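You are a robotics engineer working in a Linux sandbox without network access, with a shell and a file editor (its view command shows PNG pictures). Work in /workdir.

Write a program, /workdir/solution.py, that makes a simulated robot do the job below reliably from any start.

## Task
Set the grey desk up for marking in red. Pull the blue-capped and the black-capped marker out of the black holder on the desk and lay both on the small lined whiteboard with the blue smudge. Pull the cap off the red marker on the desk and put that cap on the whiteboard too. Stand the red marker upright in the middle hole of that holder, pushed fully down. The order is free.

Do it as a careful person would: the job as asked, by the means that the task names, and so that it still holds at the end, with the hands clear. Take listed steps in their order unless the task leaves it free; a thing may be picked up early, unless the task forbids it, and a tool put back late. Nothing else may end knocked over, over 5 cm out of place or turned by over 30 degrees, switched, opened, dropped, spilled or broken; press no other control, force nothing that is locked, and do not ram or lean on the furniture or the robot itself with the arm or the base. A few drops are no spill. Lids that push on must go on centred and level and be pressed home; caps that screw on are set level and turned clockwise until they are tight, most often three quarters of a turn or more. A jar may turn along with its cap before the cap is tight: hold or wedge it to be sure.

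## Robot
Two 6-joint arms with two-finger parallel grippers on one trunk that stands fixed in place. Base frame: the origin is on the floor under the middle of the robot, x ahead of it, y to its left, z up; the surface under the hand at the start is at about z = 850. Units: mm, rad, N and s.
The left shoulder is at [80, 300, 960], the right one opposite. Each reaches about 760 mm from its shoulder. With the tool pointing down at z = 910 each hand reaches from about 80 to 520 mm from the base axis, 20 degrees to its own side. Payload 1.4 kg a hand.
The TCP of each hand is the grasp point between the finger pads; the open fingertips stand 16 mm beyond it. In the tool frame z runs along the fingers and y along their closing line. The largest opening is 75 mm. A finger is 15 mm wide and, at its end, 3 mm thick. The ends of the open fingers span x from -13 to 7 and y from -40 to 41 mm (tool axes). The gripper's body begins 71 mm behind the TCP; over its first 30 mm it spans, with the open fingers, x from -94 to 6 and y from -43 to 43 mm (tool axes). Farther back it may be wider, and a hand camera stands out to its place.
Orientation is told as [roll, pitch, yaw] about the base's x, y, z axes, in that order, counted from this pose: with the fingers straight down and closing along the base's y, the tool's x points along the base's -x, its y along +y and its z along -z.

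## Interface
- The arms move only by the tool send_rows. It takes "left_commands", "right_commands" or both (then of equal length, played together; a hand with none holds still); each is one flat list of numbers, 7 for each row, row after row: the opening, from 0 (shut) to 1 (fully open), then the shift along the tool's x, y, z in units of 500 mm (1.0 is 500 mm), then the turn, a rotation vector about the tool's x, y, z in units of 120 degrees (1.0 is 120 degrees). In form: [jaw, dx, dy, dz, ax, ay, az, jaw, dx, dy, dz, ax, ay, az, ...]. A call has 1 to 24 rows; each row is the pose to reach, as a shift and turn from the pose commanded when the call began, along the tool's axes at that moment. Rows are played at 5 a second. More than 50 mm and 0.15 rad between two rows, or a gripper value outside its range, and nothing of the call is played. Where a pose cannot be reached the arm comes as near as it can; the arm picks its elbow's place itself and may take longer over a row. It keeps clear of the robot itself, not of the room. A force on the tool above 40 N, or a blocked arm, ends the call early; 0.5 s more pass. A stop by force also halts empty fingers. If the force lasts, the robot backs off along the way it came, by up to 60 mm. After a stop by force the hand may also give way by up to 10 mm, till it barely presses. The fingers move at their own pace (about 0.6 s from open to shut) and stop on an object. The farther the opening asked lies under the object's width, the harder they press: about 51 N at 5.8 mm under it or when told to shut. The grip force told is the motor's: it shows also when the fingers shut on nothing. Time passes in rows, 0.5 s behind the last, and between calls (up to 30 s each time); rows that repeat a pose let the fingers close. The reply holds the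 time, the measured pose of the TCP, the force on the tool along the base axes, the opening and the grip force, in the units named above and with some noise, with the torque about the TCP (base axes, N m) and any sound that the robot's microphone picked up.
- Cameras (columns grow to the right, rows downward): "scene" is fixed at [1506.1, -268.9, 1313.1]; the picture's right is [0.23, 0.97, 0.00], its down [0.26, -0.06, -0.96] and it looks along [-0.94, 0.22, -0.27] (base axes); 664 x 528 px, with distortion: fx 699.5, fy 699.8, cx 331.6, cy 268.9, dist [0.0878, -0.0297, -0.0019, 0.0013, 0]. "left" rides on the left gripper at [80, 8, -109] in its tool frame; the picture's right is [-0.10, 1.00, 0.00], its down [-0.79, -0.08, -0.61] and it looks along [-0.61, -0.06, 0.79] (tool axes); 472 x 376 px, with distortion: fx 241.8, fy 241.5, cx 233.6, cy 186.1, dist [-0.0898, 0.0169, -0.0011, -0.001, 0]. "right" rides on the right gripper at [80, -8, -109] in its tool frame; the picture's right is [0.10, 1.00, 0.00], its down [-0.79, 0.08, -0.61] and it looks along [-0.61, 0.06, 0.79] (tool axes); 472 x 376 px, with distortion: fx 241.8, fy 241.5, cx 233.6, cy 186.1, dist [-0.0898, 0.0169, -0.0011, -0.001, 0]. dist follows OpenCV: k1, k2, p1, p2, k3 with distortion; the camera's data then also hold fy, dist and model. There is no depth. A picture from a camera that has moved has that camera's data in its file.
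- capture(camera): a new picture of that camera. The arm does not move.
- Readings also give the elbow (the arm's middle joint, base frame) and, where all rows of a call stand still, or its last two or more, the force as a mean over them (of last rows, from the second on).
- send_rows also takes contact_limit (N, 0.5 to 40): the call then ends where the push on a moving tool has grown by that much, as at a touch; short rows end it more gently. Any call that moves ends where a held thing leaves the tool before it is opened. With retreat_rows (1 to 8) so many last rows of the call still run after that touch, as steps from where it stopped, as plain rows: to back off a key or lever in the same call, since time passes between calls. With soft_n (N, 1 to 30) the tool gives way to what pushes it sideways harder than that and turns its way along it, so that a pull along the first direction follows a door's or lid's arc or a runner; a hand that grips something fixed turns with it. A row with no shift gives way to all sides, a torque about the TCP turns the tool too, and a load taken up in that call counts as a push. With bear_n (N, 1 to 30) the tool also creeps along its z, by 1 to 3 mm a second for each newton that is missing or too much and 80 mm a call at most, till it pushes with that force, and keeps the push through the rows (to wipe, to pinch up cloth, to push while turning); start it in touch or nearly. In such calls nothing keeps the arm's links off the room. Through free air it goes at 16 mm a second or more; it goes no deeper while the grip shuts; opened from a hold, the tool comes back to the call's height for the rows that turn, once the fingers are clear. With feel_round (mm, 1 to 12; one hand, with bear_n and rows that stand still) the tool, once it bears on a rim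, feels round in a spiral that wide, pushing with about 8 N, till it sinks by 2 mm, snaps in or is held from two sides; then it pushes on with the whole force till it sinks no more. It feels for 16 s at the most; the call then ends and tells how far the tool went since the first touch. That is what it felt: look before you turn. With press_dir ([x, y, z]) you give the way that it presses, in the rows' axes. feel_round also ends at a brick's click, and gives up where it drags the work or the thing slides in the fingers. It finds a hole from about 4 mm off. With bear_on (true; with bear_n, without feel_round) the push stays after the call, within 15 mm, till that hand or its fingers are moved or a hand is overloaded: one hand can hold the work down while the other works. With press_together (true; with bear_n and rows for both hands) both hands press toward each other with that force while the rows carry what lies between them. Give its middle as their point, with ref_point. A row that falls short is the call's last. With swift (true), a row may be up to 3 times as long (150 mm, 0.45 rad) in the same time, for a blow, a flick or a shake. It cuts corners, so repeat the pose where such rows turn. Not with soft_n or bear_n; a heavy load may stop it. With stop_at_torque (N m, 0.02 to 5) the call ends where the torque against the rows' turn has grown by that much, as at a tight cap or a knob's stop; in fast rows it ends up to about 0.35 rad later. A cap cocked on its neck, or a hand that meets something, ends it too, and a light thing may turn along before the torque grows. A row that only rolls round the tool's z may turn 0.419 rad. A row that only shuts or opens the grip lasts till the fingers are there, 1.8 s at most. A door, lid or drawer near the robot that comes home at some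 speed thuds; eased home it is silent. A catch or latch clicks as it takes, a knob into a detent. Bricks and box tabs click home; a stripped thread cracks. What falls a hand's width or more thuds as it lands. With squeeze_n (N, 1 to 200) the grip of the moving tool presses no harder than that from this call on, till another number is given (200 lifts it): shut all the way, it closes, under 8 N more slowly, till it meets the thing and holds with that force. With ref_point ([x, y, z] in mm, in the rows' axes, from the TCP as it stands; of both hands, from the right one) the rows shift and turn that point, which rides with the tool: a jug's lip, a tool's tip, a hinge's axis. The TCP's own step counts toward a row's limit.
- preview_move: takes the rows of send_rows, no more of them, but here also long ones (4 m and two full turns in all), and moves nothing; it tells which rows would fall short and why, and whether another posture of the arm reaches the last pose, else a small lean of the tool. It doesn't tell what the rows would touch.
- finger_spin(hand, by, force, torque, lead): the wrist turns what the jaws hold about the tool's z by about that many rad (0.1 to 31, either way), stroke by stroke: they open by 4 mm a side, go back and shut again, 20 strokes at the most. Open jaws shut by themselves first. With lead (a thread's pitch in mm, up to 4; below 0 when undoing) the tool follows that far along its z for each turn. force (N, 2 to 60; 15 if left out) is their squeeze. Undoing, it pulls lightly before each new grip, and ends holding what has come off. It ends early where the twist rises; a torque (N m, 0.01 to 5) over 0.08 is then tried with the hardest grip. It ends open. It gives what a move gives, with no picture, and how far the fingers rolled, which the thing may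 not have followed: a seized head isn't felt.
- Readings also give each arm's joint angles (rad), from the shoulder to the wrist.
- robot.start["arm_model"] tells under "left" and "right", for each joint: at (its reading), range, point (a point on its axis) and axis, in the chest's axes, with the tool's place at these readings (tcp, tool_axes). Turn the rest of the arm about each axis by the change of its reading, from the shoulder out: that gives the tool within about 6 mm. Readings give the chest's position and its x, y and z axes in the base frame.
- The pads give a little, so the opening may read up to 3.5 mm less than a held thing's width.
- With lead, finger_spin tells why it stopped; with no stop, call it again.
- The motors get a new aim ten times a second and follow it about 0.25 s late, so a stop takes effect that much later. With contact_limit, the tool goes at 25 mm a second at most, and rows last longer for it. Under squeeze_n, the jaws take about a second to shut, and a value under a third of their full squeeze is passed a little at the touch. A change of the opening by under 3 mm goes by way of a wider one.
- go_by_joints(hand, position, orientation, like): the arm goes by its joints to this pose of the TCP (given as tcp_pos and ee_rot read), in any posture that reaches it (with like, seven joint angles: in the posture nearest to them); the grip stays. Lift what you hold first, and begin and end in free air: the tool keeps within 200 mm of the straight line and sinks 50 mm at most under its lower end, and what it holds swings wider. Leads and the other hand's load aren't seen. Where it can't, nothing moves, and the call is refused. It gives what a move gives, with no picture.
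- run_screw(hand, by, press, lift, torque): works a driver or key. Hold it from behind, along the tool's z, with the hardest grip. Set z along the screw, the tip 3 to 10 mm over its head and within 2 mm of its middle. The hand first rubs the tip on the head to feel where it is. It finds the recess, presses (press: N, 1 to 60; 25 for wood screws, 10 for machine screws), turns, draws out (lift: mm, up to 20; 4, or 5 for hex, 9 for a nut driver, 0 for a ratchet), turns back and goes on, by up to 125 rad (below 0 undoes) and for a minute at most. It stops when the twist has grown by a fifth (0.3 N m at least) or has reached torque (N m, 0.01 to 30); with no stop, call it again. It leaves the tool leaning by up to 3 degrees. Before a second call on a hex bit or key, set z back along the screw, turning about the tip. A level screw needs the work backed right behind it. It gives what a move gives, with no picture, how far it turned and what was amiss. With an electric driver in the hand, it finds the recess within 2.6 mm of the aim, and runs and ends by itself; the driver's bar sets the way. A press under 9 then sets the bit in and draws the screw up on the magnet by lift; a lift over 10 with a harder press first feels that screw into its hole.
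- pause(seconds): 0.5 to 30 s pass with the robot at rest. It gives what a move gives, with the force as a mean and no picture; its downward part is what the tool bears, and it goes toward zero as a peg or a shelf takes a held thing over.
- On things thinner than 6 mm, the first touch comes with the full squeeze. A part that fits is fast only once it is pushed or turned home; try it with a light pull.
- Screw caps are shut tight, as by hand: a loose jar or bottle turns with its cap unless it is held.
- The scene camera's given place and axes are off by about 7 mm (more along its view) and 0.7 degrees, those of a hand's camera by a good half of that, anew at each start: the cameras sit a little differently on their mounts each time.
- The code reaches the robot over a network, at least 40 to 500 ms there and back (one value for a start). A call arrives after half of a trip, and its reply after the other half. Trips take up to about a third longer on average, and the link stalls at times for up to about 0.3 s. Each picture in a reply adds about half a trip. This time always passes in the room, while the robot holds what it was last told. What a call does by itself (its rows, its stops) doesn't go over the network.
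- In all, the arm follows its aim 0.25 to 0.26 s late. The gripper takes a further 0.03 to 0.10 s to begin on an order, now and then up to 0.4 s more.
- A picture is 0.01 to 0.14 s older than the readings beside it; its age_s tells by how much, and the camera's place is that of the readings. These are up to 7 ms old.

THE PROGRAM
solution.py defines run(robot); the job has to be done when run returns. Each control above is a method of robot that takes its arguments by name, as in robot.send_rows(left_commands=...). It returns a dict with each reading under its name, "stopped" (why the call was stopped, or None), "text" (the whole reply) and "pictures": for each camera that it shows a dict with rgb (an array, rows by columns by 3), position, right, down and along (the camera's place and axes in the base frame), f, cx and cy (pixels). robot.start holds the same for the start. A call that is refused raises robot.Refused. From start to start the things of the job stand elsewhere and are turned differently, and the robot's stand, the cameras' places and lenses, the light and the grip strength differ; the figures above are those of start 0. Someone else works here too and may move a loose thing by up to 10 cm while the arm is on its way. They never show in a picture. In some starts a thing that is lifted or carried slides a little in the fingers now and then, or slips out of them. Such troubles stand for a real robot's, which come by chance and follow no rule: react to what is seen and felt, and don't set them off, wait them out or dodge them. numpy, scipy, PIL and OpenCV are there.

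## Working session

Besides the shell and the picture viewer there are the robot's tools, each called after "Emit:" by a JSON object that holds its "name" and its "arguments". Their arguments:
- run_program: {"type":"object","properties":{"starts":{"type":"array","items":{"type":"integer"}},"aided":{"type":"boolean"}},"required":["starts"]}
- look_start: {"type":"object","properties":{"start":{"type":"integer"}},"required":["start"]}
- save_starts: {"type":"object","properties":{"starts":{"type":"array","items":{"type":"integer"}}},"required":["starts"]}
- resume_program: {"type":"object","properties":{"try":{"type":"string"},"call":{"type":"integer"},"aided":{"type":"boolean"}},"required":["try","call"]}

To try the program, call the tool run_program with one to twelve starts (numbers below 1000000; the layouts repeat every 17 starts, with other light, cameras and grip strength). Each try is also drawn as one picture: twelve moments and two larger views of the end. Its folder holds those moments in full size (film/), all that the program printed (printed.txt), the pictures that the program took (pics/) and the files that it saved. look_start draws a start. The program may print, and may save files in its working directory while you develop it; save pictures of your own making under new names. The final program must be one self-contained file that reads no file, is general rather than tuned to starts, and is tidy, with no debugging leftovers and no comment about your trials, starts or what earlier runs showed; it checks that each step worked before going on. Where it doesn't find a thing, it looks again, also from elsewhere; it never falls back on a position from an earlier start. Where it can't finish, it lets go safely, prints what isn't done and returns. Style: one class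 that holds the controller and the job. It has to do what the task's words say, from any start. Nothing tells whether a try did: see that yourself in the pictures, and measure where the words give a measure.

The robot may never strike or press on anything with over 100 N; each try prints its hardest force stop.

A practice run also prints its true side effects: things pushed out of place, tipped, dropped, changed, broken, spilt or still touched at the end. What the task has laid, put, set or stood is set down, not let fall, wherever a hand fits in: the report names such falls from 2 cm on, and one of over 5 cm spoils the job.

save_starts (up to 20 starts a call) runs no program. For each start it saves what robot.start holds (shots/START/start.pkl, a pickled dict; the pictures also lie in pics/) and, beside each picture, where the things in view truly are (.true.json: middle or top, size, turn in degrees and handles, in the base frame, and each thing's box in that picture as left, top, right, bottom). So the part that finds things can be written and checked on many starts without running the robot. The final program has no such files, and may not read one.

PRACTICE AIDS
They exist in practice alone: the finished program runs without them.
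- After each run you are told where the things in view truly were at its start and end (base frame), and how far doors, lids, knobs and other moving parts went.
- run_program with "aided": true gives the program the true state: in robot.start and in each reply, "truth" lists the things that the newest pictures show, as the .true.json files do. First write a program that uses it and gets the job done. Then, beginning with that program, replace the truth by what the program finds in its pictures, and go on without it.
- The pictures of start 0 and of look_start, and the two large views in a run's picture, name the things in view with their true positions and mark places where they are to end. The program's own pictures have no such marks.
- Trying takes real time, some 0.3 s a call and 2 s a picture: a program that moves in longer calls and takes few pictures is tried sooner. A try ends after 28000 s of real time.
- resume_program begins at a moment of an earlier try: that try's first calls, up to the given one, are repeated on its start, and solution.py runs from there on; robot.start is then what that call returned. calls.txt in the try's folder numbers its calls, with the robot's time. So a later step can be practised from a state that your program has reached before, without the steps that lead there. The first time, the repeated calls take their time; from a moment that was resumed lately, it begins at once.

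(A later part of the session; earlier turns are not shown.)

```bash
cd /workdir; ls; ls dev; ls runs | tail -20; wc -l solution.py dev/core.py; cat dev/build.sh
```

```text
dev
pics
runs
shots
solution.py
start0
an1.py
an2.py
an3.py
base0.py
base1.py
build.sh
calls.py
core.py
core_v1.py
core_v2.py
core_v3.py
draw.py
e1.py
e2.py
e3.py
e4.py
ed.py
fing.py
kin.py
logs.py
mont.py
off.py
p1.py
p10.py
p11.py
p12.py
p13.py
p14.py
p15.py
p2.py
p3.py
p4.py
p5.py
p6.py
p7.py
p8.py
p9.py
replay.py
rp.py
sh.py
t1.py
t10.py
t11.py
t2.py
t3.py
t4.py
t5.py
t6.py
t7.py
t8.py
t9.py
tail.py
v1.py
vis0.py
005_start4
006_start4
007_start4
010_start4
011_start4
012_start100
012_start101
012_start102
012_start103
012_start104
012_start105
012_start98
012_start99
013_start100
013_start102
013_start104
013_start105
013_start98
013_start99
014_start102
  1407 solution.py
  1358 dev/core.py
  2765 total
#!/bin/bash
# build.sh dev | final
cd /workdir/dev
if [ "$1" = final ]; then grep -v '# DBG$' core.py > ../solution.py; else cat core.py tail.py > ../solution.py; fi
python3 -m py_compile ../solution.py && wc -l ../solution.py; rm -rf ../__pycache__
```

```bash
cd /workdir; sed -n 1,480p dev/core.py
```

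```text
"""Sets the desk up for marking in red.

The blue and the black marker go from the holder onto the whiteboard, the red marker's cap is pulled
off and laid beside them, and the red marker is stood in the holder's middle hole. Things are found
by fitting their outlines to the pictures; every grasp and the insertion are steered by sight.
A pose is a pair (origin, axes), the axes as columns. Units: mm, and degrees where not said otherwise.
"""
from functools import partial
from itertools import islice, product
from operator import itemgetter
from types import SimpleNamespace

import cv2
import numpy as np
from scipy.optimize import least_squares
from scipy.spatial.transform import Rotation

UP = np.array([0.0, 0.0, 1.0])
OTHER = {'left': 'right', 'right': 'left'}
DESK = 850.0

# The arms: the joints that move, their dead band (rad) and their stiffness (N mm / rad).
JOINTS, ELBOW = [0, 1, 3, 4, 5, 6], 2
DEAD_BAND = np.array([3.0, 11.0, 9.0, 8.0, 3.0, 3.5]) / 1000
STIFFNESS = np.array([80.0, 80.0, 80.0, 20.0, 20.0, 15.0]) * 1000
FULL_GAP = 75.0

# The gripper in the tool frame: a finger's outline and root (y from its inner face), the palm, the rest.
FINGER = np.array([[5.7, 24.4, -55.1], [4.5, 7.8, -11.7], [4.1, 3.1, 16.1], [3.3, 0.7, 16.8],
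                   [-8.7, 0.3, 15.0], [-43.4, 1.8, -25.6]])
FINGER_ROOT = np.array([[6.0, 27, -68], [-90, 27, -68], [-90, 2, -68]])
PALM = np.array(list(product((4.0, -43, -90), (-44, 0, 44), (-64, -100))))
WRIST_AND_CAMERA = np.array(list(product((-80.0, -8), (-35, 35), (-140, -190))) +
                            list(product((62.0, 98), (-24, 24), (-92, -128))) + [(35, 0, -110)])

# A marker, along its axis from the tail.
PLUG, BAND, CAP = (0.0, 14.0), (89.0, 96.0), (102.0, 142.0)
BARREL_R, CAP_R, NECK_R = 5.5, 6.5, 3.0
MIDDLE = 71.0

# The holder, about the mouth of its middle hole, and the whiteboard, about the middle of its top.
HOLDER_BOX = np.array([[-29.7, -54.0, -61.7], [29.7, 77.0, -0.2]])
HOLE_PITCH, HOLE_R, HOLE_DEPTH, HOLDER_TOP = 38.5, 7.0, 30.0, DESK + 62
BOARD_HALF, BOARD_TOP = np.array([150.0, 110.0]), DESK + 5


# ---------------------------------------------------------------- geometry

def unit(v):
    v = np.asarray(v, float)
    return v / np.maximum(np.linalg.norm(v, axis=-1, keepdims=True), 1e-9)


def turn(rotvec):
    return Rotation.from_rotvec(rotvec).as_matrix()


def rotvec_of(matrix):
    return Rotation.from_matrix(matrix).as_rotvec()


def angle_between(a, b):
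    return np.degrees(np.arccos(np.clip((unit(a) * unit(b)).sum(-1), -1, 1)))


def direction(bearing, dip=0.0):
    """The unit vector with this bearing about z that dips by `dip` below the level."""
    bearing, dip = np.radians(bearing), np.radians(dip)
    return np.stack(np.broadcast_arrays(np.cos(bearing) * np.cos(dip), np.sin(bearing) * np.cos(dip), -np.sin(dip)), -1)


def bearing_of(v):
    return np.degrees(np.arctan2(v[..., 1], v[..., 0]))


def facing(axis, towards):
    """Axes whose z is `axis` and whose x points as well as it can along `towards`."""
    y = unit(np.cross(axis, towards))
    return np.stack([np.cross(y, axis), y, np.broadcast_to(axis, y.shape)], -1)


def placed(points, origins, frames):
    """A model's points (m, 3) at one pose or at many."""
    return origins[..., None, :] + points @ np.swapaxes(frames, -1, -2)


def grip_at(along, depth, lean, way=1):
    """The pose in the tool frame of a marker gripped `along` from its middle, `depth` beyond the TCP.

    Its tail is on the camera's side, or with `way` -1 its cap.
    """
    axis = -np.array([np.cos(np.radians(lean)), 0, np.sin(np.radians(lean))])
    return depth * UP - along * axis, facing(way * axis, UP)


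def hand_pose(grip, origin, axis, heading):
    """The tool's pose when a thing held at `grip` lies so and the fingers point about along `heading`."""
    axes = facing(axis, heading) @ facing(grip[1][:, 2], UP).T
    return origin - axes @ grip[0], axes


def from_above(axis, roll):
    """The heading of fingers that come down on a lying thing, rolled about its axis."""
    roll = np.radians(roll)[..., None]
    return unit(np.cross(axis, UP)) * np.sin(roll) - UP * np.cos(roll)


def stood_off(pose, back, rise=0.0):
    return pose[0] - back * pose[1][..., 2] + rise * UP, pose[1]


def spine(thing):
    """Points along a marker's or the cap's axis, about its middle."""
    return np.outer(np.linspace(-1, 1, 7), UP) * (np.ptp(CAP) / 2 if thing == 'cap' else MIDDLE)


# ---------------------------------------------------------------- arms

def make_arm(start, hand, wrist=(0.0, 0.0, 0.0)):
    """An arm whose last three joints stand `wrist` (rad) past their readings, with the TCP as read at the start."""
    model, chest = start['arm_model'][hand], np.array(start['chest position'])
    at, limits, points, spins = (np.array(model[key], float)[JOINTS] for key in ('at', 'range', 'point', 'axis'))
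    past = np.r_[0, 0, 0, wrist]
    arm = SimpleNamespace(at=at - past, low=limits[:, 0] - np.minimum(past, 0), high=limits[:, 1] - np.maximum(past, 0),
                          points=points + chest, spins=unit(spins), tcp=model['tcp'] + chest,
                          axes=np.array(model['tool_axes']).T)
    shift = arm.tcp - forward(arm, at)[0]
    arm.points, arm.tcp = arm.points + shift, arm.tcp + shift
    return arm


def forward(arm, joints):
    """The tool's origin, axes and Jacobian at these joint angles (..., 6)."""
    batch = joints.shape[:-1]
    steps = turn((arm.spins * (joints - arm.at)[..., None]).reshape(-1, 3)).reshape(*batch, 6, 3, 3)
    axes, shift, points, spins = np.broadcast_to(np.eye(3), (*batch, 3, 3)), np.zeros((*batch, 3)), [], []
    for i in range(6):
        points.append(axes @ arm.points[i] + shift)
        spins.append(axes @ arm.spins[i])
        axes = axes @ steps[..., i, :, :]
        shift = points[-1] - axes @ arm.points[i]
    origin, points, spins = axes @ arm.tcp + shift, np.stack(points, -2), np.stack(spins, -2)
    columns = np.concatenate([np.cross(spins, origin[..., None, :] - points), spins], -1)
    return origin, axes @ arm.axes, np.swapaxes(columns, -1, -2)


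def inverse(arm, pose, seed=None):
    """The joint angles that come nearest to one tool pose or to many, and by how much they miss."""
    origins, frames = pose[0].reshape(-1, 3), pose[1].reshape(-1, 3, 3)
    joints = np.tile(arm.at if seed is None else seed, (len(origins), 1))
    weights = np.array([1, 1, 1, 200, 200, 200.0])
    for _ in range(40):
        origin, axes, jacobian = forward(arm, joints)
        error = np.c_[origins - origin, rotvec_of(frames @ np.swapaxes(axes, 1, 2))] * weights
        if np.abs(error).max() < 0.02:
            break
        across = np.swapaxes(jacobian, 1, 2) * weights
        step = np.linalg.solve(across @ np.swapaxes(across, 1, 2) + 50 * np.eye(6), across @ error[..., None])[..., 0]
        joints = np.clip(joints + step / np.maximum(2 * np.abs(step).max(1, keepdims=True), 1), arm.low, arm.high)
    return joints.reshape(*pose[0].shape[:-1], 6), np.linalg.norm(error, axis=1).reshape(pose[0].shape[:-1])


def fit_wrist(start, hand, sightings, holder):
    """The wrist's offsets and the holder's level pose that best explain what a hand's camera saw.

    A sighting holds the joint angles and the holder's pose in the tool frame.
    """
    def unpack(unknown):
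        return np.radians(unknown[:3]), (holder[0] + np.r_[unknown[3:5], 0], turn(np.radians(unknown[5]) * UP) @ holder[1])

    def misses(unknown):
        wrist, truly = unpack(unknown)
        arm, parts = make_arm(start, hand, wrist), [unknown / [5, 5, 5, 20, 20, 2]]
        for joints, seen in sightings:
            origin, axes, _ = forward(arm, joints)
            parts += [(origin + axes @ seen[0] - truly[0]) / 4, np.degrees(rotvec_of(axes @ seen[1] @ truly[1].T)) / 0.8]
        return np.concatenate(parts)

    DEBUG.say('wrist', hand, *(lambda x: (x, misses(x)[6:]))(least_squares(misses, np.zeros(6), loss='cauchy', f_scale=2).x))  # DBG
    return unpack(least_squares(misses, np.zeros(6), loss='cauchy', f_scale=2).x)


# ---------------------------------------------------------------- pictures

def make_view(picture):
    """A picture with its camera, and the maps in which colours (tint) and their edges are looked for."""
    rgb = picture['rgb'].astype(np.float32)
    grey = rgb.mean(2)
    plain = (grey > 70) & (rgb.max(2) < 250) & (np.ptp(rgb, axis=2) < 0.3 * grey)
    if plain.sum() > 500:
        rgb /= np.median(rgb[plain] / grey[plain][:, None], 0)
    r, g, b = cv2.split(cv2.GaussianBlur(rgb, (0, 0), 0.6))
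    grey = (r + g + b) / 3
    light = grey / max(float(np.percentile(grey, 85)), 1.0)
    red = np.clip(((r - np.maximum(g, b) - np.abs(g - b)) / (r + 15) - 0.1) / 0.2, 0, 1)
    blue = np.clip(((b - np.maximum(r, g) - np.abs(r - g)) / (b + 15) - 0.2) / 0.2, 0, 1)
    black = np.clip((0.5 - light) / 0.2, 0, 1) * (1 - np.maximum(red, blue))
    first, _, second = np.linalg.svd([picture['right'], picture['down'], picture['along']])
    eye = np.array(picture['position'], float)
    return SimpleNamespace(
        eye=eye, pivot=eye, axes=first @ second, lens=[float(picture[key]) for key in ('f', 'fy', 'cx', 'cy')],
        dist=[float(k) for k in picture['dist']], free=np.ones(grey.shape, np.uint8), light=light, tilt=0.7,
        rgb=picture['rgb'],  # DBG
        tint={'red': red, 'blue': blue, 'black': black},
        edge={'red': r - (g + b) / 2, 'blue': b - (r + g) / 2, 'black': -grey, 'white': grey,
              'hole': -60 * np.log(grey + 8)})


def in_frame(view, origin, axes):
    """The same view, told in the frame with this origin and these axes."""
    return SimpleNamespace(**{**vars(view), 'eye': (view.eye - origin) @ axes,
                              'pivot': (view.pivot - origin) @ axes, 'axes': view.axes @ axes})


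def pixels(view, points):
    """Where points (..., 3) show in a view."""
    seen = (points - view.eye.astype(points.dtype)) @ view.axes.T.astype(points.dtype)
    depth = np.maximum(seen[..., 2], 1.0)
    x, y = np.clip(seen[..., 0] / depth, -1.6, 1.6), np.clip(seen[..., 1] / depth, -1.6, 1.6)
    (fx, fy, cx, cy), (k1, k2, p1, p2, k3) = view.lens, view.dist
    r2 = x * x + y * y
    gain = 1 + r2 * (k1 + r2 * (k2 + r2 * k3)) + 2 * (p1 * y + p2 * x)
    return np.stack([fx * (x * gain + p2 * r2) + cx, fy * (y * gain + p1 * r2) + cy], -1)


def sample(image, uv):
    return cv2.remap(image, uv.astype(np.float32), None, cv2.INTER_LINEAR, borderMode=cv2.BORDER_REPLICATE)


def masked(view, image):
    """The image with NaN on its border and where the gripper hides it."""
    image = np.where(view.free > 0, image, np.float32(np.nan))
    image[[0, -1]] = image[:, [0, -1]] = np.nan
    return image


def probe(view, image, points, origins, frames):
    """Samples an image at a model's points, for many poses of the model."""
    return sample(image, pixels(view, placed(np.float32(points), np.float32(origins), np.float32(frames))))


def hide_gripper(view, gap):
    """Marks the pixels that the gripper covers, in a view told in the tool frame."""
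    finger = np.vstack([FINGER, FINGER_ROOT]) + [0, gap / 2, 0]
    parts = [finger[corners] * [1, side, 1] for side in (1, -1) for corners in ([1, 2, 3, 4, 5], [0, 1, 5, 6, 7, 8])]
    for part in parts + [PALM]:
        cv2.fillConvexPoly(view.free, cv2.convexHull(np.int32(np.round(pixels(view, part)))), 0)
    view.free[:] = cv2.erode(view.free, np.ones((3, 3), np.uint8))


# ---------------------------------------------------------------- finding things roughly

def search(score, prior, spread, count=30000, pivot=None):
    """The best-scoring pose within `spread` (shift, then turn) of the prior: the best tries are kept and varied.

    With `pivot`, the turns about x and y go about that point.
    """
    random = np.random.default_rng(0)
    lever = np.zeros(3) if pivot is None else prior[0] - pivot
    spread = np.asarray(spread, float)
    tries = random.uniform(-1, 1, (count, 6)) * spread
    jitter = np.minimum(spread / 3, [8, 8, 8, 5, 5, 8])
    for shrink in (1, 0.7, 0.5, 0.35, 0.2, 0.1):
        origins = prior[0] + tries[:, :3] + np.cross(np.radians(tries[:, 3:]) * [1, 1, 0], lever)
        frames = Rotation.from_euler('zyx', tries[:, :2:-1], degrees=True).as_matrix() @ prior[1]
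        marks = np.concatenate([score(origins[i:i + 20000], frames[i:i + 20000]) for i in range(0, len(tries), 20000)])
        order = np.argsort(-marks * (1 - 0.015 * ((tries / np.maximum(spread, 1e-6)) ** 2).sum(1)))
        kept = tries[order[:int(200 * shrink)]]
        varied = np.repeat(kept, 30, 0) + random.normal(size=(30 * len(kept), 6)) * jitter * shrink
        tries = np.vstack([kept, np.clip(varied, -spread, spread)])
    return (origins[order[0]], frames[order[0]]), float(marks[order[0]])


def marker_score(view, colour, parts):
    """Scores poses (0 to 1) by how well a marker's stripes show there. Parts: plug, barrel, neck, cap."""
    def spots(lengths, across=(0,), near=4.5):
        return [[near, y, length] for length in lengths for y in across]

    patches = {
        'plug': [(spots((3, 7, 11), (-2, 2)), 'ink', 1.5), (spots((18, 22)), 'white', 1),
                 (spots((4, 10), (-10, 10), 0) + spots([-8], near=0), 'ground', 1)],
        'barrel': [(spots((45, 58, 71, 84), (-2.5, 2.5)), 'white', 1.5), (spots([92.5], (-2, 2)), 'ink', 1.3),
                   (spots([99], (-2, 2)), 'white', 1)],
        'neck': [(spots((110, 116, 122), near=2), 'ink', 1),
                 (spots((112, 120), (-6, 6), 0) + spots([138], (-2, 2)), 'ground', 1)],
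        'cap': [(spots((106, 116, 127, 138), (-3.5, 3.5)), 'ink', 2), (spots((110, 134), (-11.5, 11.5), 0), 'ground', 1),
                (spots([151], near=0), 'ground', 0.5)]}
    groups = [group for part in parts for group in patches[part]]
    if 'barrel' not in parts:
        groups.append((spots((93, 88), near=0), 'ground', 0.7))
    middle = middle_of(parts) * UP
    points = np.array([spot for group in groups for spot in group[0]]) - middle
    anchors = np.array([np.mean(group[0], 0) * UP for group in groups if group[1] == 'ink']) - middle
    image = masked(view, view.tint[colour])

    def score(origins, frames):
        marks = np.zeros(len(origins))
        likely = (probe(view, image, anchors, origins, frames) > 0.3).any(1)
        if likely.any():
            origins = origins[likely]
            values = probe(view, image, points, origins, facing(frames[likely, :, 2], view.eye - origins))
            total = 0
            for (_, kind, weight), part in zip(groups, np.split(values, np.cumsum([len(g[0]) for g in groups]), 1)):
                part = np.nan_to_num(part, nan=0.35) if kind == 'ink' else np.nan_to_num(1 - part, nan=0.8)
                floor = 0.5 if (kind, colour) == ('ground', 'black') else 0.05
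                total = total + weight * np.log(floor + (1 - floor) * part.mean(1))
            marks[likely] = np.exp(total / sum(group[2] for group in groups))
        return marks
    return score


def middle_of(parts):
    """Where along a marker the origin of its model lies: a cap alone has its own."""
    return MIDDLE if 'barrel' in parts else sum(CAP) / 2


def holder_score(view):
    """Scores poses by how well a dark box on a lighter ground fills the holder's silhouette."""
    middle, half = HOLDER_BOX.mean(0), np.ptp(HOLDER_BOX, axis=0) / 2
    rims = [(*order, a, b) for order in ((0, 1, 2), (1, 2, 0), (2, 0, 1)) for a in (-1, 1) for b in (-1, 1)]
    points = np.zeros((len(rims), 3, 2, 3))
    for spots, (along, first, second, a, b) in zip(points, rims):
        spots[..., along] = half[along] * np.array([[-0.75], [0], [0.75]])
        spots[..., first], spots[..., second] = a * (half[first] + [-3, 3]), b * (half[second] + [-3, 3])
    points = points.reshape(-1, 3) + middle
    image = masked(view, view.light + 0.08)

    def score(origins, frames):
        inside, outside = np.moveaxis(probe(view, image, points, origins, frames).reshape(-1, len(rims), 3, 2), -1, 0)
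        step = np.clip((0.85 - inside) / 0.3, 0, 1) * (0.2 + 0.8 * np.clip((outside / inside - 1.05) / 0.5, 0, 1))
        eye = np.einsum('ni,nij->nj', view.eye - origins, frames) - middle
        outer = np.stack([(a * eye[:, i] > half[i]) != (b * eye[:, j] > half[j]) for _, i, j, a, b in rims], 1)
        return (np.nan_to_num(step, nan=0.4).mean(2) * outer).sum(1) / np.maximum(outer.sum(1), 1)
    return score


def board_score(view):
    """Scores poses by how well a bright rectangle with a blue smudge in its middle shows there."""
    spots = np.vstack([direction(np.arange(0, 360, 45)) * radius for radius in (7, 18, 85)])
    rim = np.array([[*np.roll([side * (BOARD_HALF[k] + off), share * BOARD_HALF[1 - k]], k), 0] for k, side, share, off
                    in product((0, 1), (-1, 1), np.linspace(-0.85, 0.85, 5), (-7, 2, 7))])
    bluish = view.edge['blue'] / (view.edge['white'] + 30) * np.clip((view.light - 0.3) / 0.2, 0, 1)
    bluish, bright = masked(view, cv2.GaussianBlur(bluish, (0, 0), 2)), masked(view, np.log(view.light + 0.15))

    def score(origins, frames):
        blue = probe(view, bluish, spots, origins, frames)
        around = np.clip(np.nan_to_num(blue[:, 16:]), -0.05, 0.1).mean(1, keepdims=True)
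        smudge = np.nan_to_num(np.clip((blue[:, :16] - around) / 0.1, 0, 1), nan=0.4).mean(1)
        light = probe(view, bright, rim, origins, frames).reshape(len(origins), -1, 3)
        step = np.nan_to_num(np.clip((light[..., 0] - light[..., 1:].min(2)) / 0.08, 0, 1), nan=0.3).mean(1)
        return (0.05 + 0.95 * smudge) ** 0.35 * (0.05 + 0.95 * step) ** 0.65
    return score


# ---------------------------------------------------------------- fitting outlines

def stroke(corners, channel, count, swell=1.0):
    """Edge samples (point, tangent, channel, swell) along a polyline that has `channel` high on its left.

    `swell` tells how much blur pushes such an edge outward; 0 marks an edge of either sign.
    """
    corners = np.asarray(corners, float)
    return [(a + (b - a) * (i + 0.5) / count, unit(b - a), channel, swell)
            for a, b in zip(corners, corners[1:]) for i in range(count)]


def finger_outline(_):
    side = FINGER + [0, FULL_GAP / 2, 0]
    return [edge for corners in (side, side[::-1] * [1, -1, 1]) for a, b in zip(corners, corners[1:])
            for edge in stroke([a, b], 'black', int(np.clip(np.linalg.norm(a - b) / 3, 3, 12)))]


def marker_outline(colour, parts):
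    """The outline of these parts of a marker, as a function of the eye's place in the marker's frame."""
    middle = middle_of(parts)

    def outline(eye):
        level = eye[2] + middle

        def sides(low, high, radius, count, channel=colour, swell=3.0):
            return (stroke([[0, radius, low], [0, radius, high]], channel, count, swell) +
                    stroke([[0, -radius, high], [0, -radius, low]], channel, count, swell))

        def rim(at, radius, coloured_above, end=False):
            arc = direction(np.linspace(-40, 40, 6) * (1 if coloured_above else -1)) * radius
            far_side = end and (level < at) == coloured_above
            return stroke(arc * [-1 if far_side else 1, 1, 1] + at * UP, colour, 1)

        edges = []
        if 'plug' in parts:
            edges += sides(PLUG[0] + 2, PLUG[1] - 2, BARREL_R - 0.2, 7)
            edges += rim(PLUG[0], BARREL_R, True, end=True) + rim(PLUG[1], BARREL_R, False)
        if 'barrel' in parts:
            edges += sides(BAND[0] + 1.5, BAND[1] - 1.5, BARREL_R, 4)
            edges += rim(BAND[0], BARREL_R, True) + rim(BAND[1], BARREL_R, False)
        if 'barrel' in parts and 'plug' not in parts:
            edges += sides(45, BAND[0] - 3, BARREL_R, 6, 'white', 0)
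        if 'neck' in parts:
            edges += sides(CAP[0] + 5, CAP[0] + 16, NECK_R, 4)
        if 'cap' in parts:
            alone = 'barrel' not in parts
            edges += sides(CAP[0] + 3, CAP[1] - 3, CAP_R, 8) + rim(CAP[1], CAP_R - 0.5, False, end=True)
            edges += rim(CAP[0], CAP_R if alone or level > CAP[0] else BARREL_R, True, end=alone)
        spin = facing(UP, eye)
        return [(spin @ (point - middle * UP), spin @ tangent, *rest) for point, tangent, *rest in edges]
    return outline


def holder_outline(eye):
    """The holder's silhouette and the rims of its holes."""
    corners = np.array(list(product(*HOLDER_BOX.T)))
    rays = (corners - eye) @ facing(unit(HOLDER_BOX.mean(0) - eye), UP + 1e-3)
    hull = cv2.convexHull(np.float32(rays[:, :2] / np.maximum(rays[:, 2:], 1)), returnPoints=False).ravel()[::-1]
    edges = []
    for a, b in zip(corners[hull], corners[np.roll(hull, -1)]):
        edges += stroke([a + 0.04 * (b - a), b + 0.04 * (a - b)], 'black', int(np.linalg.norm(b - a) / 6))
    for y in (-HOLE_PITCH, 0, HOLE_PITCH):
        edges += stroke(direction(np.linspace(0, 360, 21)) * HOLE_R + [0, y, 0], 'hole', 1, 0.5)
    return edges


def board_outline(_):
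    return stroke(np.c_[[[1, 1], [-1, 1], [-1, -1], [1, -1], [1, 1]] * BOARD_HALF, np.zeros(5)], 'white', 16)


def find_edges(view, outline, pose, reach):
    """Looks across each sample of an outline, `reach` pixels to either side, for the step in the picture."""
    points, tangents, channels, swells = map(np.array, zip(*outline((view.eye - pose[0]) @ pose[1])))
    uv = pixels(view, placed(points, *pose))
    along = unit(pixels(view, placed(points + tangents, *pose)) - uv)
    out = along[:, ::-1] * [-1, 1]
    steps = np.arange(-reach - 1.5, reach + 1.51, 0.5)
    lines = uv[:, None] + out[:, None] * steps[:, None]
    profile = np.zeros(lines.shape[:2])
    for name in set(channels):
        mine = channels == name
        profile[mine] = sum(sample(view.edge[name], lines[mine] + k * along[mine, None]) for k in (-1, 0, 1)) / 3
    drop, steps = profile[:, :-4] - profile[:, 4:], steps[2:-2]
    drop = np.where(swells[:, None] == 0, np.abs(drop), drop)
    peak = (drop[:, 1:-1] >= drop[:, :-2]) & (drop[:, 1:-1] >= drop[:, 2:])
    merit = peak * np.sqrt(np.maximum(drop[:, 1:-1], 0)) * np.exp(-0.7 * (steps[1:-1] / reach) ** 2)
    best = merit.argmax(1) + 1
    before, top, after = (drop[np.arange(len(points)), best + k] for k in (-1, 0, 1))
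    shift = steps[best] + np.clip(0.25 * (after - before) / np.maximum(2 * top - before - after, 1e-3), -0.25, 0.25)
    found = uv + out * shift[:, None]
    clear = np.isfinite(sample(masked(view, view.light), np.stack([uv - 2 * out, uv + 2 * out, found], 1))).all(1)
    strength = np.clip((top - 3) / 25, 0, 1) * (merit.max(1) > 0) * clear
    return SimpleNamespace(points=points, found=found, out=out, strength=strength, clear=clear, swells=swells)


def fit_edges(views, outline, starts, prior, sigma, slack=0.0, reaches=(4, 3, 2.5, 2, 1.5, 1.5)):
    """Refines a pose so that the outline lies on the pictures' edges, from a rough pose in each view.

    `prior` and `sigma` hold the pose where the pictures tell little. With `slack`, the views share an
    unknown turn about their pivots (`skew`), and each has a little play of its own. `match` is the
    share of the outline that the last view shows.
    """
    origin, axes = starts[-1]
    own = np.r_[np.radians([0.1 * slack] * 3), [0.2 * slack] * 3, 0.3]
    sigma = np.r_[sigma[:3], np.radians(sigma[3:]), np.radians([slack] * 3), np.tile(own, len(views))] + 1e-5
    shared, play = np.zeros(3), np.zeros((len(views), 7))

    def as_seen(i):
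        skew = turn(shared + play[i, :3])
        return views[i].pivot + skew @ (origin - views[i].pivot) + play[i, 3:6], skew @ axes

    for reach in reaches:
        seen = [find_edges(view, outline, pose, reach) for view, pose in zip(views, starts)]
        for _ in range(4):
            rows, misses, weights = [], [], []
            for i, (view, edges) in enumerate(zip(views, seen)):
                pose = as_seen(i)
                points = placed(edges.points, *pose)
                uv = pixels(view, points)
                slope = np.stack([((pixels(view, points + d / 10) - uv) * edges.out).sum(1) * 10 for d in np.eye(3)], 1)
                swing = np.cross(points - view.pivot, slope)
                mine = np.zeros((len(points), len(views), 7))
                mine[:, i] = np.c_[swing, slope, edges.swells]
                rows.append(np.c_[slope, np.cross(points - pose[0], slope), swing, mine.reshape(len(points), -1)])
                misses.append(((edges.found - uv) * edges.out).sum(1) - play[i, 6] * edges.swells)
```

```bash
cd /workdir; sed -n 480,920p dev/core.py
```

```text
                misses.append(((edges.found - uv) * edges.out).sum(1) - play[i, 6] * edges.swells)
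                weights.append(edges.strength / (1 + (2 * misses[-1] / reach) ** 2) ** 2)
            match = weights[-1].sum() / max(seen[-1].clear.sum(), 15)
            rows, misses, weights = np.vstack(rows), np.concatenate(misses), np.concatenate(weights) / 0.6 ** 2
            pull = np.r_[prior[0] - origin, rotvec_of(prior[1] @ axes.T), -shared, -play.ravel()]
            step = np.linalg.solve(rows.T @ (rows * weights[:, None]) + np.diag(sigma ** -2.0),
                                   rows.T @ (weights * misses) + pull / sigma ** 2)
            origin, axes = origin + step[:3], turn(step[3:6]) @ axes
            shared, play = shared + step[6:9], play + step[9:].reshape(-1, 7)
        starts = [as_seen(i) for i in range(len(views))]
    DEBUG.fit(views, outline, starts, seen, match)  # DBG
    return SimpleNamespace(pose=(origin, axes), skew=turn(shared), seen=starts, match=match)


def level(pose, height):
    """The same place and heading, flat at this height."""
    return np.r_[pose[0][:2], height], facing(UP, pose[1][:, 0])


# The things that stand level. A fit may be right above the merit `fair` and is right above `sure`.
# `twin` is the point about which the holder's silhouette looks the same end for end.
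HOLDER = SimpleNamespace(name='holder', score=holder_score, outline=holder_outline, height=HOLDER_TOP,
                         twin=HOLDER_BOX.mean(0) * [0, 1, 0], fair=0.3, sure=0.45)
BOARD = SimpleNamespace(name='whiteboard', score=board_score, outline=board_outline, height=BOARD_TOP,
                        twin=None, fair=0.58, sure=0.62)


def fit_level(view, kind, near, reach, yaw):
    """The merit (0 to 1) and the pose of the best fit within `reach` and `yaw` of `near`, searched tile by tile."""
    score, loose, tiles, best = kind.score(view), 1.8 * view.tilt, np.ceil(np.divide(reach, 130)), (0.0, near)
    tile = reach / tiles
    for steps in product(*(np.arange(1 - count, count, 2) for count in tiles)):
        pose, mark = search(score, (np.r_[near[0][:2] + steps * tile, kind.height], near[1]),
                            [*tile, 10 + 2 * loose, loose, loose, yaw + loose],
                            int(10000 * (1 + view.tilt) + tile.prod() * yaw / 50), view.pivot)
        starts = [pose]
        if kind.twin is not None and yaw >= 90:
            starts.append((pose[0] + 2 * pose[1] @ kind.twin, pose[1] * [-1, -1, 1]))
        for start in starts if mark > max(best[0], 0.5) else []:
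            fit = fit_edges([view], kind.outline, [start], level(start, kind.height),
                            [99, 99, 12, view.tilt, view.tilt, 30], reaches=(6, 4, 3, 2.5, 2, 1.5, 1.5))
            best = max(best, (mark * fit.match, fit.pose), key=itemgetter(0))
    DEBUG.say(kind.name, best[0], best[1][0], bearing_of(best[1][1][:, 0]))  # DBG
    return best


def see(view, kind, near, least=0.25):
    """The pose of the holder or the whiteboard as a view shows it, about where it is expected; or None."""
    merit, pose = fit_level(view, kind, near, (35, 35), 8)
    return pose if merit > least else None


def board_margin(board, points):
    """How far the outermost of the points (..., m, 3) lies inside the whiteboard's rim."""
    return (BOARD_HALF - np.abs((points - board[0]) @ board[1])[..., :2]).min((-1, -2))


# ---------------------------------------------------------------- the controller and the job

class DeskSetter:
    """Moves the arms, keeps track of the things and does the job. A step that goes wrong raises RuntimeError."""

    def __init__(self, robot):
        self.robot = robot
        self.motors = {hand: make_arm(robot.start, hand) for hand in OTHER}
        self.arms, self.tilt = dict(self.motors), dict.fromkeys(OTHER, 4.5)
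        self.gap = dict.fromkeys(OTHER, FULL_GAP)
        self.held, self.grip, self.mount = dict.fromkeys(OTHER), {}, {}
        self.parked = set()
        self.holder = self.board = None
        self.scene_shift = np.zeros(3)
        self.holes, self.laid, self.last_seen = {}, {}, {}
        self.doubted, self.watches = None, 0
        self.capped, self.seated, self.checked = True, False, False
        self.take_reading(robot.start)
        for hand in OTHER:
            self.forget_aim(hand)

    # ------------------------------------------------------------ moving

    def take_reading(self, reading):
        """Notes a reading, and the joint angles that give its tool poses."""
        self.reading, self.joints = reading, {}
        for hand, motors in self.motors.items():
            axes = Rotation.from_euler('xyz', reading[hand + '_ee_rot']).as_matrix() * [-1, 1, -1]
            self.joints[hand], _ = inverse(motors, (np.array(reading[hand + '_tcp_pos'], float), axes),
                                           np.array(reading[hand + '_joint angles'])[JOINTS])

    def pose(self, hand):
        return forward(self.arms[hand], self.joints[hand])[:2]

    def forget_aim(self, hand):
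        """Takes the motors to be aimed where they are. They rest at aim - bias - DEAD_BAND * drag."""
        motors = self.motors[hand]
        motors.aim, motors.bias, motors.drag = self.joints[hand], np.zeros(6), np.zeros(6)

    def play(self, paths):
        """Sends each hand's joint aims as rows, and checks that they ran and that nothing was dropped."""
        for first in range(0, max(map(len, paths.values())), 24):
            commands = {}
            for hand, path in paths.items():
                motors, aims = self.motors[hand], path[first:first + 24]
                (origin, axes, _), (origins, frames, _) = forward(motors, motors.aim), forward(motors, aims)
                rows = np.c_[np.full(len(aims), self.gap[hand] / FULL_GAP), (origins - origin) @ axes / 500,
                             np.degrees(rotvec_of(axes.T @ frames)) / 120]
                commands[hand + '_commands'] = rows.ravel().tolist()
            self.take_reading(self.robot.send_rows(**commands))
            halted = self.reading['stopped'] or 'out of reach' in self.reading['text']
            for hand, path in paths.items():
                motors = self.motors[hand]
                self.parked.discard(hand)
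                for aim in path[first:first + 24]:
                    motors.aim, motors.drag = aim, np.clip(motors.drag + (aim - motors.aim) / DEAD_BAND, -1, 1)
                if halted:
                    self.forget_aim(hand)
            self.check_held()
            if halted:
                raise RuntimeError(f'a move ended early ({self.reading["stopped"] or "out of reach"})')

    def check_held(self):
        lost = [hand for hand in OTHER if self.held[hand] and self.reading[hand + '_finger_gap'] < 5]
        names = ' and '.join(self.held[hand] for hand in lost)
        for hand in lost:
            self.last_seen[self.held[hand]], self.held[hand] = np.r_[self.pose(hand)[0][:2], DESK], None
        if lost:
            raise RuntimeError(f'{names} slipped out of the fingers')

    def follow(self, hand, path, loaded=False):
        """Moves through these joint angles, aiming past each by the joints' dead band."""
        arm, motors, aims = self.arms[hand], self.motors[hand], []
        drag, before = motors.drag, self.joints[hand]
        for joints in path:
            drag, before = np.clip(drag + (joints - before) / 0.001, -1, 1), joints
            aims.append(np.clip(joints + motors.bias + DEAD_BAND * drag, arm.low + 0.01, arm.high - 0.01))
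        self.play({hand: self.spaced(hand, [motors.aim] + aims, 45, 0.14)})
        if not loaded:
            if np.abs(self.joints[hand] - path[-1]).max() > 0.03:
                self.take_reading(self.robot.pause(seconds=0.5))
            motors.bias = np.clip(motors.aim - self.joints[hand] - DEAD_BAND * motors.drag, -0.04, 0.04)

    def spaced(self, hand, path, shift, angle):
        """The path after its first point, filled in so that no step is longer than `shift` and `angle` (rad).

        The joints go slower the straighter the elbow is.
        """
        steps = []
        for a, b in zip(path, path[1:]):
            origins, frames, _ = forward(self.arms[hand], np.linspace(a, b, 9))
            shifts, turns = np.diff(origins, axis=0), rotvec_of(frames[1:] @ np.swapaxes(frames[:-1], 1, 2))
            count = max(8 * np.linalg.norm(shifts, axis=1).max() / shift, 8 * np.linalg.norm(turns, axis=1).max() / angle,
                        np.abs(b - a).max() / angle / np.clip(min(a[ELBOW], b[ELBOW]) / 1.4, 0.3, 1))
            steps.extend(np.linspace(a, b, int(count) + 2)[1:])
        return np.array(steps)

    def steer(self, hand, goal, step=15.0, within=None, loaded=False):
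        """Moves the tool straight to a pose; with `within`, corrects until it rests that near."""
        for _ in range(3):
            origin, axes = self.pose(hand)
            swing = rotvec_of(goal[1] @ axes.T)
            count = int(max(np.linalg.norm(goal[0] - origin) / step, np.linalg.norm(swing) / 0.08)) + 1
            shares = np.linspace(0, 1, count + 1)[1:, None]
            path, misses = inverse(self.arms[hand], (origin + shares * (goal[0] - origin), turn(shares * swing) @ axes),
                                   self.joints[hand])
            if misses.max() > 25:
                raise RuntimeError(f'the {hand} hand cannot reach there')
            self.follow(hand, path, loaded)
            DEBUG.say('steer', hand, goal[0], 'err', self.pose(hand)[0] - goal[0], misses.max())  # DBG
            if within is None or np.linalg.norm(self.pose(hand)[0] - goal[0]) < within:
                break

    def travel(self, hand, goal):
        """Moves the tool to a pose by the joints, on the shortest of many routes that keeps clear of things."""
        arm, start = self.arms[hand], self.joints[hand]
        end, miss = inverse(arm, goal)
        if miss > 25:
            raise RuntimeError(f'the {hand} hand cannot reach there')
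        random = np.random.default_rng(0)
        detours = random.normal(size=(150, 1, 6)) * [0.15, 0.3, 0.3, 0.3, 0.1, 0] * np.linspace(0, 1.3, 150)[:, None, None]
        shares = np.linspace(0, 1, 21)[:, None]
        bulge = np.sin(np.pi * shares) ** random.uniform(0.5, 1.5, (150, 1, 1))
        routes = np.clip(start + shares * (end - start) + detours * bulge, arm.low, arm.high)
        origins, frames, _ = forward(arm, routes)
        desk, things = self.clearance(hand, origins, frames)
        length = np.linalg.norm(np.diff(origins, axis=1), axis=2).sum(1) + 100 * np.abs(detours).sum((1, 2))
        crowding = np.maximum(30 - desk, 0) ** 2 + 2 * np.maximum(35 - things, 0) ** 2
        best = np.argmin(length + 0.5 * crowding.sum(1))
        count = len(self.spaced(hand, [start, end], 28, 0.11)) + int(np.abs(detours[best]).sum() * 6) + 1
        eased = np.linspace(0, 1, count + 1)[1:]
        eased -= np.sin(2 * np.pi * eased) / (2 * np.pi) * 0.3
        self.follow(hand, np.stack([np.interp(eased, shares[:, 0], joint) for joint in routes[best].T], 1))
        DEBUG.say('travel', hand, goal[0], 'err', self.pose(hand)[0] - goal[0], 'route', best, desk[best].min(), things[best].min())  # DBG

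    def touch_down(self, hand, most):
        """Lowers the tool in short steps until it no longer follows; tells whether that was within `most`."""
        origin, axes = self.pose(hand)
        for depth in np.arange(4, most + 4, 4):
            self.steer(hand, (origin - depth * UP, axes), step=3, loaded=True)
            if self.pose(hand)[0][2] > origin[2] - depth + 4.5:
                return True
        return False

    def pushing(self, hand, force):
        """How far the joints must be aimed past where they are for the tool to push with this force."""
        return force @ forward(self.arms[hand], self.joints[hand])[2][:3] / STIFFNESS

    def set_gap(self, hand, gap):
        if self.held[hand]:
            raise RuntimeError(f'the {hand} hand is not free')
        if gap != self.gap[hand]:
            self.gap[hand], parked = gap, self.parked & {hand}
            self.play({hand: np.tile(self.motors[hand].aim, (2, 1))})
            self.parked |= parked

    def release(self, hand, gap):
        self.held[hand] = None
        self.set_gap(hand, gap)

    def seize(self, hand, thing, grip):
        self.set_gap(hand, 0)
        gap = self.reading[hand + '_finger_gap']
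        if not 7 < gap < 16:
            self.set_gap(hand, 35)
            raise RuntimeError(f'the fingers missed {thing} (gap {gap:.0f} mm)')
        self.held[hand], self.grip[hand] = thing, grip

    # ------------------------------------------------------------ planning

    def body(self, hand):
        """Points on the hand and on what it holds, in the tool frame."""
        finger = np.vstack([FINGER, FINGER_ROOT, (FINGER[0] + FINGER[1]) / 2]) + [0, max(self.gap[hand], 12) / 2, 0]
        load = [placed(spine(self.held[hand]), *self.grip[hand])] if self.held[hand] else []
        return np.vstack([finger, finger * [1, -1, 1], PALM, WRIST_AND_CAMERA] + load)

    def clearance(self, hand, origins, frames, ignore=None):
        """How far the hand at these poses is above the desk, and from the holder, its markers and the other hand."""
        points = placed(self.body(hand), origins, frames)
        other = placed(self.body(OTHER[hand]), *self.pose(OTHER[hand]))
        squares = (points ** 2).sum(-1)[..., None] - 2 * points @ other.T + (other ** 2).sum(1)
        gaps = [np.sqrt(np.maximum(squares.min(-1), 0)) - 15]
        if self.holder is not None:
            local = (points - self.holder[0]) @ self.holder[1]
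            pens = [np.array([[-8, y - 8, 0], [8, y + 8, CAP[1] - HOLE_DEPTH]])
                    for thing, y in self.holes.items() if thing != ignore]
            for box in [HOLDER_BOX] + pens:
                beyond = np.maximum(box[0] - local, local - box[1])
                gaps.append(np.linalg.norm(np.maximum(beyond, 0), axis=-1) + np.minimum(beyond.max(-1), 0))
        return points[..., 2].min(-1) - BOARD_TOP, np.min(gaps, 0).min(-1)

    def choose(self, hand, poses, cost, stand_offs=((0, 0),), room=20.0, ignore=None):
        """Which of the tool poses is best, given its cost, reach and room at each stand-off; None if none will do."""
        arm, cost = self.arms[hand], np.array(cost, float)
        for back, rise in stand_offs:
            pose = stood_off(poses, back, rise)
            joints, misses = inverse(arm, pose)
            spare = np.minimum(np.minimum(joints - arm.low, arm.high - joints).min(1), (joints[:, ELBOW] - 0.5) / 3)
            desk, things = self.clearance(hand, *pose, ignore)
            cost += 300 * np.maximum(0.15 - spare, 0) + 2 * np.maximum(room - things, 0)
            cost[(misses > 1) | (spare < 0.02) | (things < 2) | (desk < -15)] = np.inf
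        return int(np.argmin(cost)) if np.isfinite(cost).any() else None

    def choose_grip(self, hand, pose, options, stand_offs, room, ignore=None):
        """The best (grip, heading) for a thing at this pose from options (grip, heading, cost), or None."""
        poses = [hand_pose(grip, pose[0], pose[1][:, 2], heading) for grip, heading, _ in options]
        best = self.choose(hand, tuple(map(np.array, zip(*poses))), [cost for *_, cost in options], stand_offs, room, ignore)
        return None if best is None else options[best][:2]

    def bearing(self, hand, points):
        return bearing_of(points - self.arms[hand].points[0])

    def park(self, hand):
        if hand not in self.parked:
            side = np.sign(self.arms[hand].points[0][1])
            spots = np.array(list(product((440.0, 400, 350), (300 * side, 350 * side), DESK + np.array([130, 180, 230]))))
            frames = np.tile(facing(direction(0, 35), -UP), (len(spots), 1, 1))
            best = self.choose(hand, (spots, frames), np.abs(spots - spots[0]).sum(1) / 5, room=70) or 0
            self.travel(hand, (spots[best], frames[best]))
            self.parked.add(hand)

    def aim_camera(self, hand, spot, distance, dips, swings=(0, -20, 20, -40, 40)):
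        """Turns the hand's camera on a spot, so that it shows beside the fingers; tells whether it could."""
        dip, swing, extra = np.array(list(product(dips, swings, (0, 40, 80))), float).T
        bearing = self.bearing(hand, spot) + swing
        frames = facing(direction(bearing, dip + 18), direction(bearing, dip + 108))
        origins = spot - (distance + extra[:, None]) * direction(bearing, dip) - frames @ self.mount[hand][0]
        cost = np.abs(dip - dips[0]) + np.abs(swing - swings[0]) / 2 + extra / 4
        best = self.choose(hand, (origins, frames), cost, room=45)
        if best is not None:
            self.travel(hand, (origins[best], frames[best]))
        return best is not None

    # ------------------------------------------------------------ looking

    def calibrate_camera(self, hand):
        """Finds where the hand's camera truly sits from the outline of the open fingers."""
        picture, fits = self.reading['pictures'][hand], []
        for attempt in range(2):
            if attempt:
                self.steer(hand, stood_off(self.pose(hand), 0, 30))
                picture = self.robot.capture(camera=hand)['pictures'][hand]
            view, nominal = in_frame(make_view(picture), *self.pose(hand)), (np.zeros(3), np.eye(3))
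            fit = fit_edges([view], finger_outline, [nominal], nominal, [4, 3, 4, 0.3, 0.3, 0.3],
                            reaches=(16, 12, 8, 5, 3, 2, 1.5))
            fits.append((fit.match, in_frame(view, *fit.pose)))
            if fit.match > 0.55:
                break
        view = max(fits, key=itemgetter(0))[1]
        self.mount[hand] = view.eye, view.axes
        DEBUG.say('mount', hand, view.eye, fit.match)  # DBG

    def calibrate_wrist(self, hand):
        """Finds how far the wrist is off its readings: the holder must show level and in one place from all sides."""
        self.park(OTHER[hand])
        sightings = []
        for dips, swings in ((58, 50, 42), (0, 20, -20)), ((28, 34), (0, 20, -20)), ((44, 36), (25, -25)), ((50, 40), (-25, 0)):
            self.find_holder()
            seen = self.aim_camera(hand, self.holder[0] - 20 * UP, 290, dips, swings) and \
                see(self.look(hand), HOLDER, self.holder, HOLDER.sure)
            if seen:
                origin, axes = self.pose(hand)
                sightings.append((self.joints[hand], ((seen[0] - origin) @ axes, axes.T @ seen[1])))
                wrist, holder = fit_wrist(self.robot.start, hand, sightings, self.holder)
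                self.arms[hand], self.tilt[hand] = make_arm(self.robot.start, hand, wrist), 3 / len(sightings)
            if len(sightings) == 2:
                self.holder = holder
                return

    def calibrate_scene(self):
        """Shifts the scene camera's views so that they have the holder where the hands have it."""
        seen = see(self.look('scene'), HOLDER, self.holder)
        if seen:
            self.scene_shift += (self.holder[0] - seen[0]) * [1, 1, 0]

    def look(self, camera):
        """A new view from a camera, told in the base frame."""
        view = make_view(self.robot.capture(camera=camera)['pictures'][camera])
        if camera == 'scene':
            return in_frame(view, -self.scene_shift, np.eye(3))
        (view.eye, view.axes), view.pivot, view.tilt = self.mount[camera], np.zeros(3), self.tilt[camera]
        hide_gripper(view, self.reading[camera + '_finger_gap'])
        origin, axes = self.pose(camera)
        return in_frame(view, -origin @ axes, axes.T)

    def survey(self, first, hands=tuple(OTHER)):
        """Yields (spot, view) from the hands' cameras over the desk, beginning at a spot and going outward."""
        grid = np.array(list(product((430.0, 600), (-330, -110, 110, 330), [DESK])))
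        for i, spot in enumerate([first, *grid[np.argsort(np.linalg.norm(grid - first, axis=1))]]):
            nearer = 'left' if spot[1] > 0 else 'right'
            for hand in [hand for hand in (nearer, OTHER[nearer]) if hand in hands][:2 if i == 0 else 1]:
                self.park(OTHER[hand])
                if not self.held[hand]:
                    self.set_gap(hand, FULL_GAP)
                if self.aim_camera(hand, spot, 320, (62, 54, 46, 38, 70)):
                    yield spot, self.look(hand)

    def locate(self, kind, known):
        """Finds the holder or the whiteboard: where it was, anywhere in the scene, then with the hands' cameras."""
        scene, anywhere = self.look('scene'), (np.array([520.0, 0, DESK]), np.eye(3) if known is None else known[1])
        there, pose = fit_level(scene, kind, known, (25, 25), 8) if known else (0.0, None)
        if there > kind.sure:
            return level(pose, kind.height)
        best = fit_level(scene, kind, anywhere, (250, 430), 90)
        if there > max(0.25, 0.8 * best[0]):
            return known
        views = self.survey(np.r_[(best[1] if best[0] > 0.25 else known or anywhere)[0][:2], DESK])
        while best[0] < kind.fair:
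            spot, view = next(views, (None, None))
            if view is None:
                raise RuntimeError(f'the {kind.name} was not found')
            best = fit_level(view, kind, (spot, anywhere[1]), (130, 200), 90)
        return level(best[1], kind.height)

    def find_holder(self):
        self.holder = self.locate(HOLDER, self.holder)

    def find_board(self):
        self.board = self.locate(BOARD, self.board)

    def model(self, thing, standing=False):
        """The colour of a thing and which parts of a marker show on it."""
        if thing == 'cap':
            return 'red', ['cap']
        return thing, ['plug'] * (not standing) + ['barrel', 'neck' if thing == 'red' and not self.capped else 'cap']

    def in_hole(self, y, holder=None):
        origin, axes = holder or self.holder
        return origin + axes @ [0, y, MIDDLE - HOLE_DEPTH], axes

    def see_standing(self, view, thing):
        """Notes in which hole of the holder a view shows a marker; tells whether it does."""
        holder = thing != 'cap' and see(view, HOLDER, self.holder)
        taken = [y for other, y in self.holes.items() if other != thing]
        if holder:
            score = marker_score(view, *self.model(thing, standing=True))
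            marks = {y: search(score, self.in_hole(y, holder), [4, 4, 5, 4, 4, 0], 2000)[1]
                     for y in (-HOLE_PITCH, 0.0, HOLE_PITCH) if y not in taken}
            DEBUG.say('standing', thing, list(marks.values()))  # DBG
            if max(marks.values()) > 0.8:
                self.holes[thing] = max(marks, key=marks.get)
                return True
        return False

    def see_lying(self, view, thing, spot, reach):
        """The pose of a marker or the cap that lies within `reach` of a spot, or None."""
        model, flat = self.model(thing), facing(direction(0), UP)
        pose, mark = search(marker_score(view, *model), (np.r_[spot[:2], DESK + 9], flat), [*reach, 22, 6, 6, 180],
                            int(15 * reach[0] * reach[1]))
        prior = np.r_[pose[0][:2], DESK + 9], facing(unit(pose[1][:, 2] * [1, 1, 0]), UP)
        fit = fit_edges([view], marker_outline(*model), [pose], prior, [99, 99, 6, 2, 2, 30], slack=view.tilt)
        DEBUG.say('lying', thing, mark, fit.match, fit.pose[0], fit.pose[1][:, 2])  # DBG
        return fit if mark * fit.match > 0.38 else None

    def find(self, thing):
        """Looks for a thing in the holder and all over the desk, and notes where it stands or lies.

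        Gives its pose if it lies loose, not in a hole or well on the whiteboard.
        """
        self.find_holder()
        doubted, self.doubted = self.doubted == thing, None
        if not doubted and self.see_standing(self.look('scene'), thing):
            return None
        first = self.last_seen.get(thing, np.r_[self.holder[0][:2] - [70, 0], DESK])
        for spot, view in self.survey(first, [hand for hand in OTHER if not self.held[hand]]):
            fit = self.see_lying(view, thing, spot, (180, 240))
            if fit:
                self.holes.pop(thing, None)
                self.last_seen[thing] = fit.pose[0]
                over = thing != 'red' and self.board and board_margin(self.board, fit.pose[0][None]) > -40
                board = over and see(view, BOARD, self.board)
                if board and board_margin(board, placed(spine(thing), *fit.seen[0])) > 3:
                    self.laid[thing] = (placed(spine(thing), *fit.seen[0]) - board[0]) @ board[1]
                    return None
                return fit.pose
            if self.see_standing(view, thing):
                return None
        raise RuntimeError(f'{thing} was not found')

    def check_grip(self, hand):
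        """Looks how the held thing sits in the fingers now. It has only slid far if that fits clearly better."""
        view, model = in_frame(self.look(hand), *self.pose(hand)), self.model(self.held[hand])
        known = self.grip[hand][0] * [1, 0, 1], facing(unit(self.grip[hand][1][:, 2] * [1, 0, 1]), UP)
        pose, mark = search(marker_score(view, *model), known, [30, 1, 12, 0, 30, 1.5])
```

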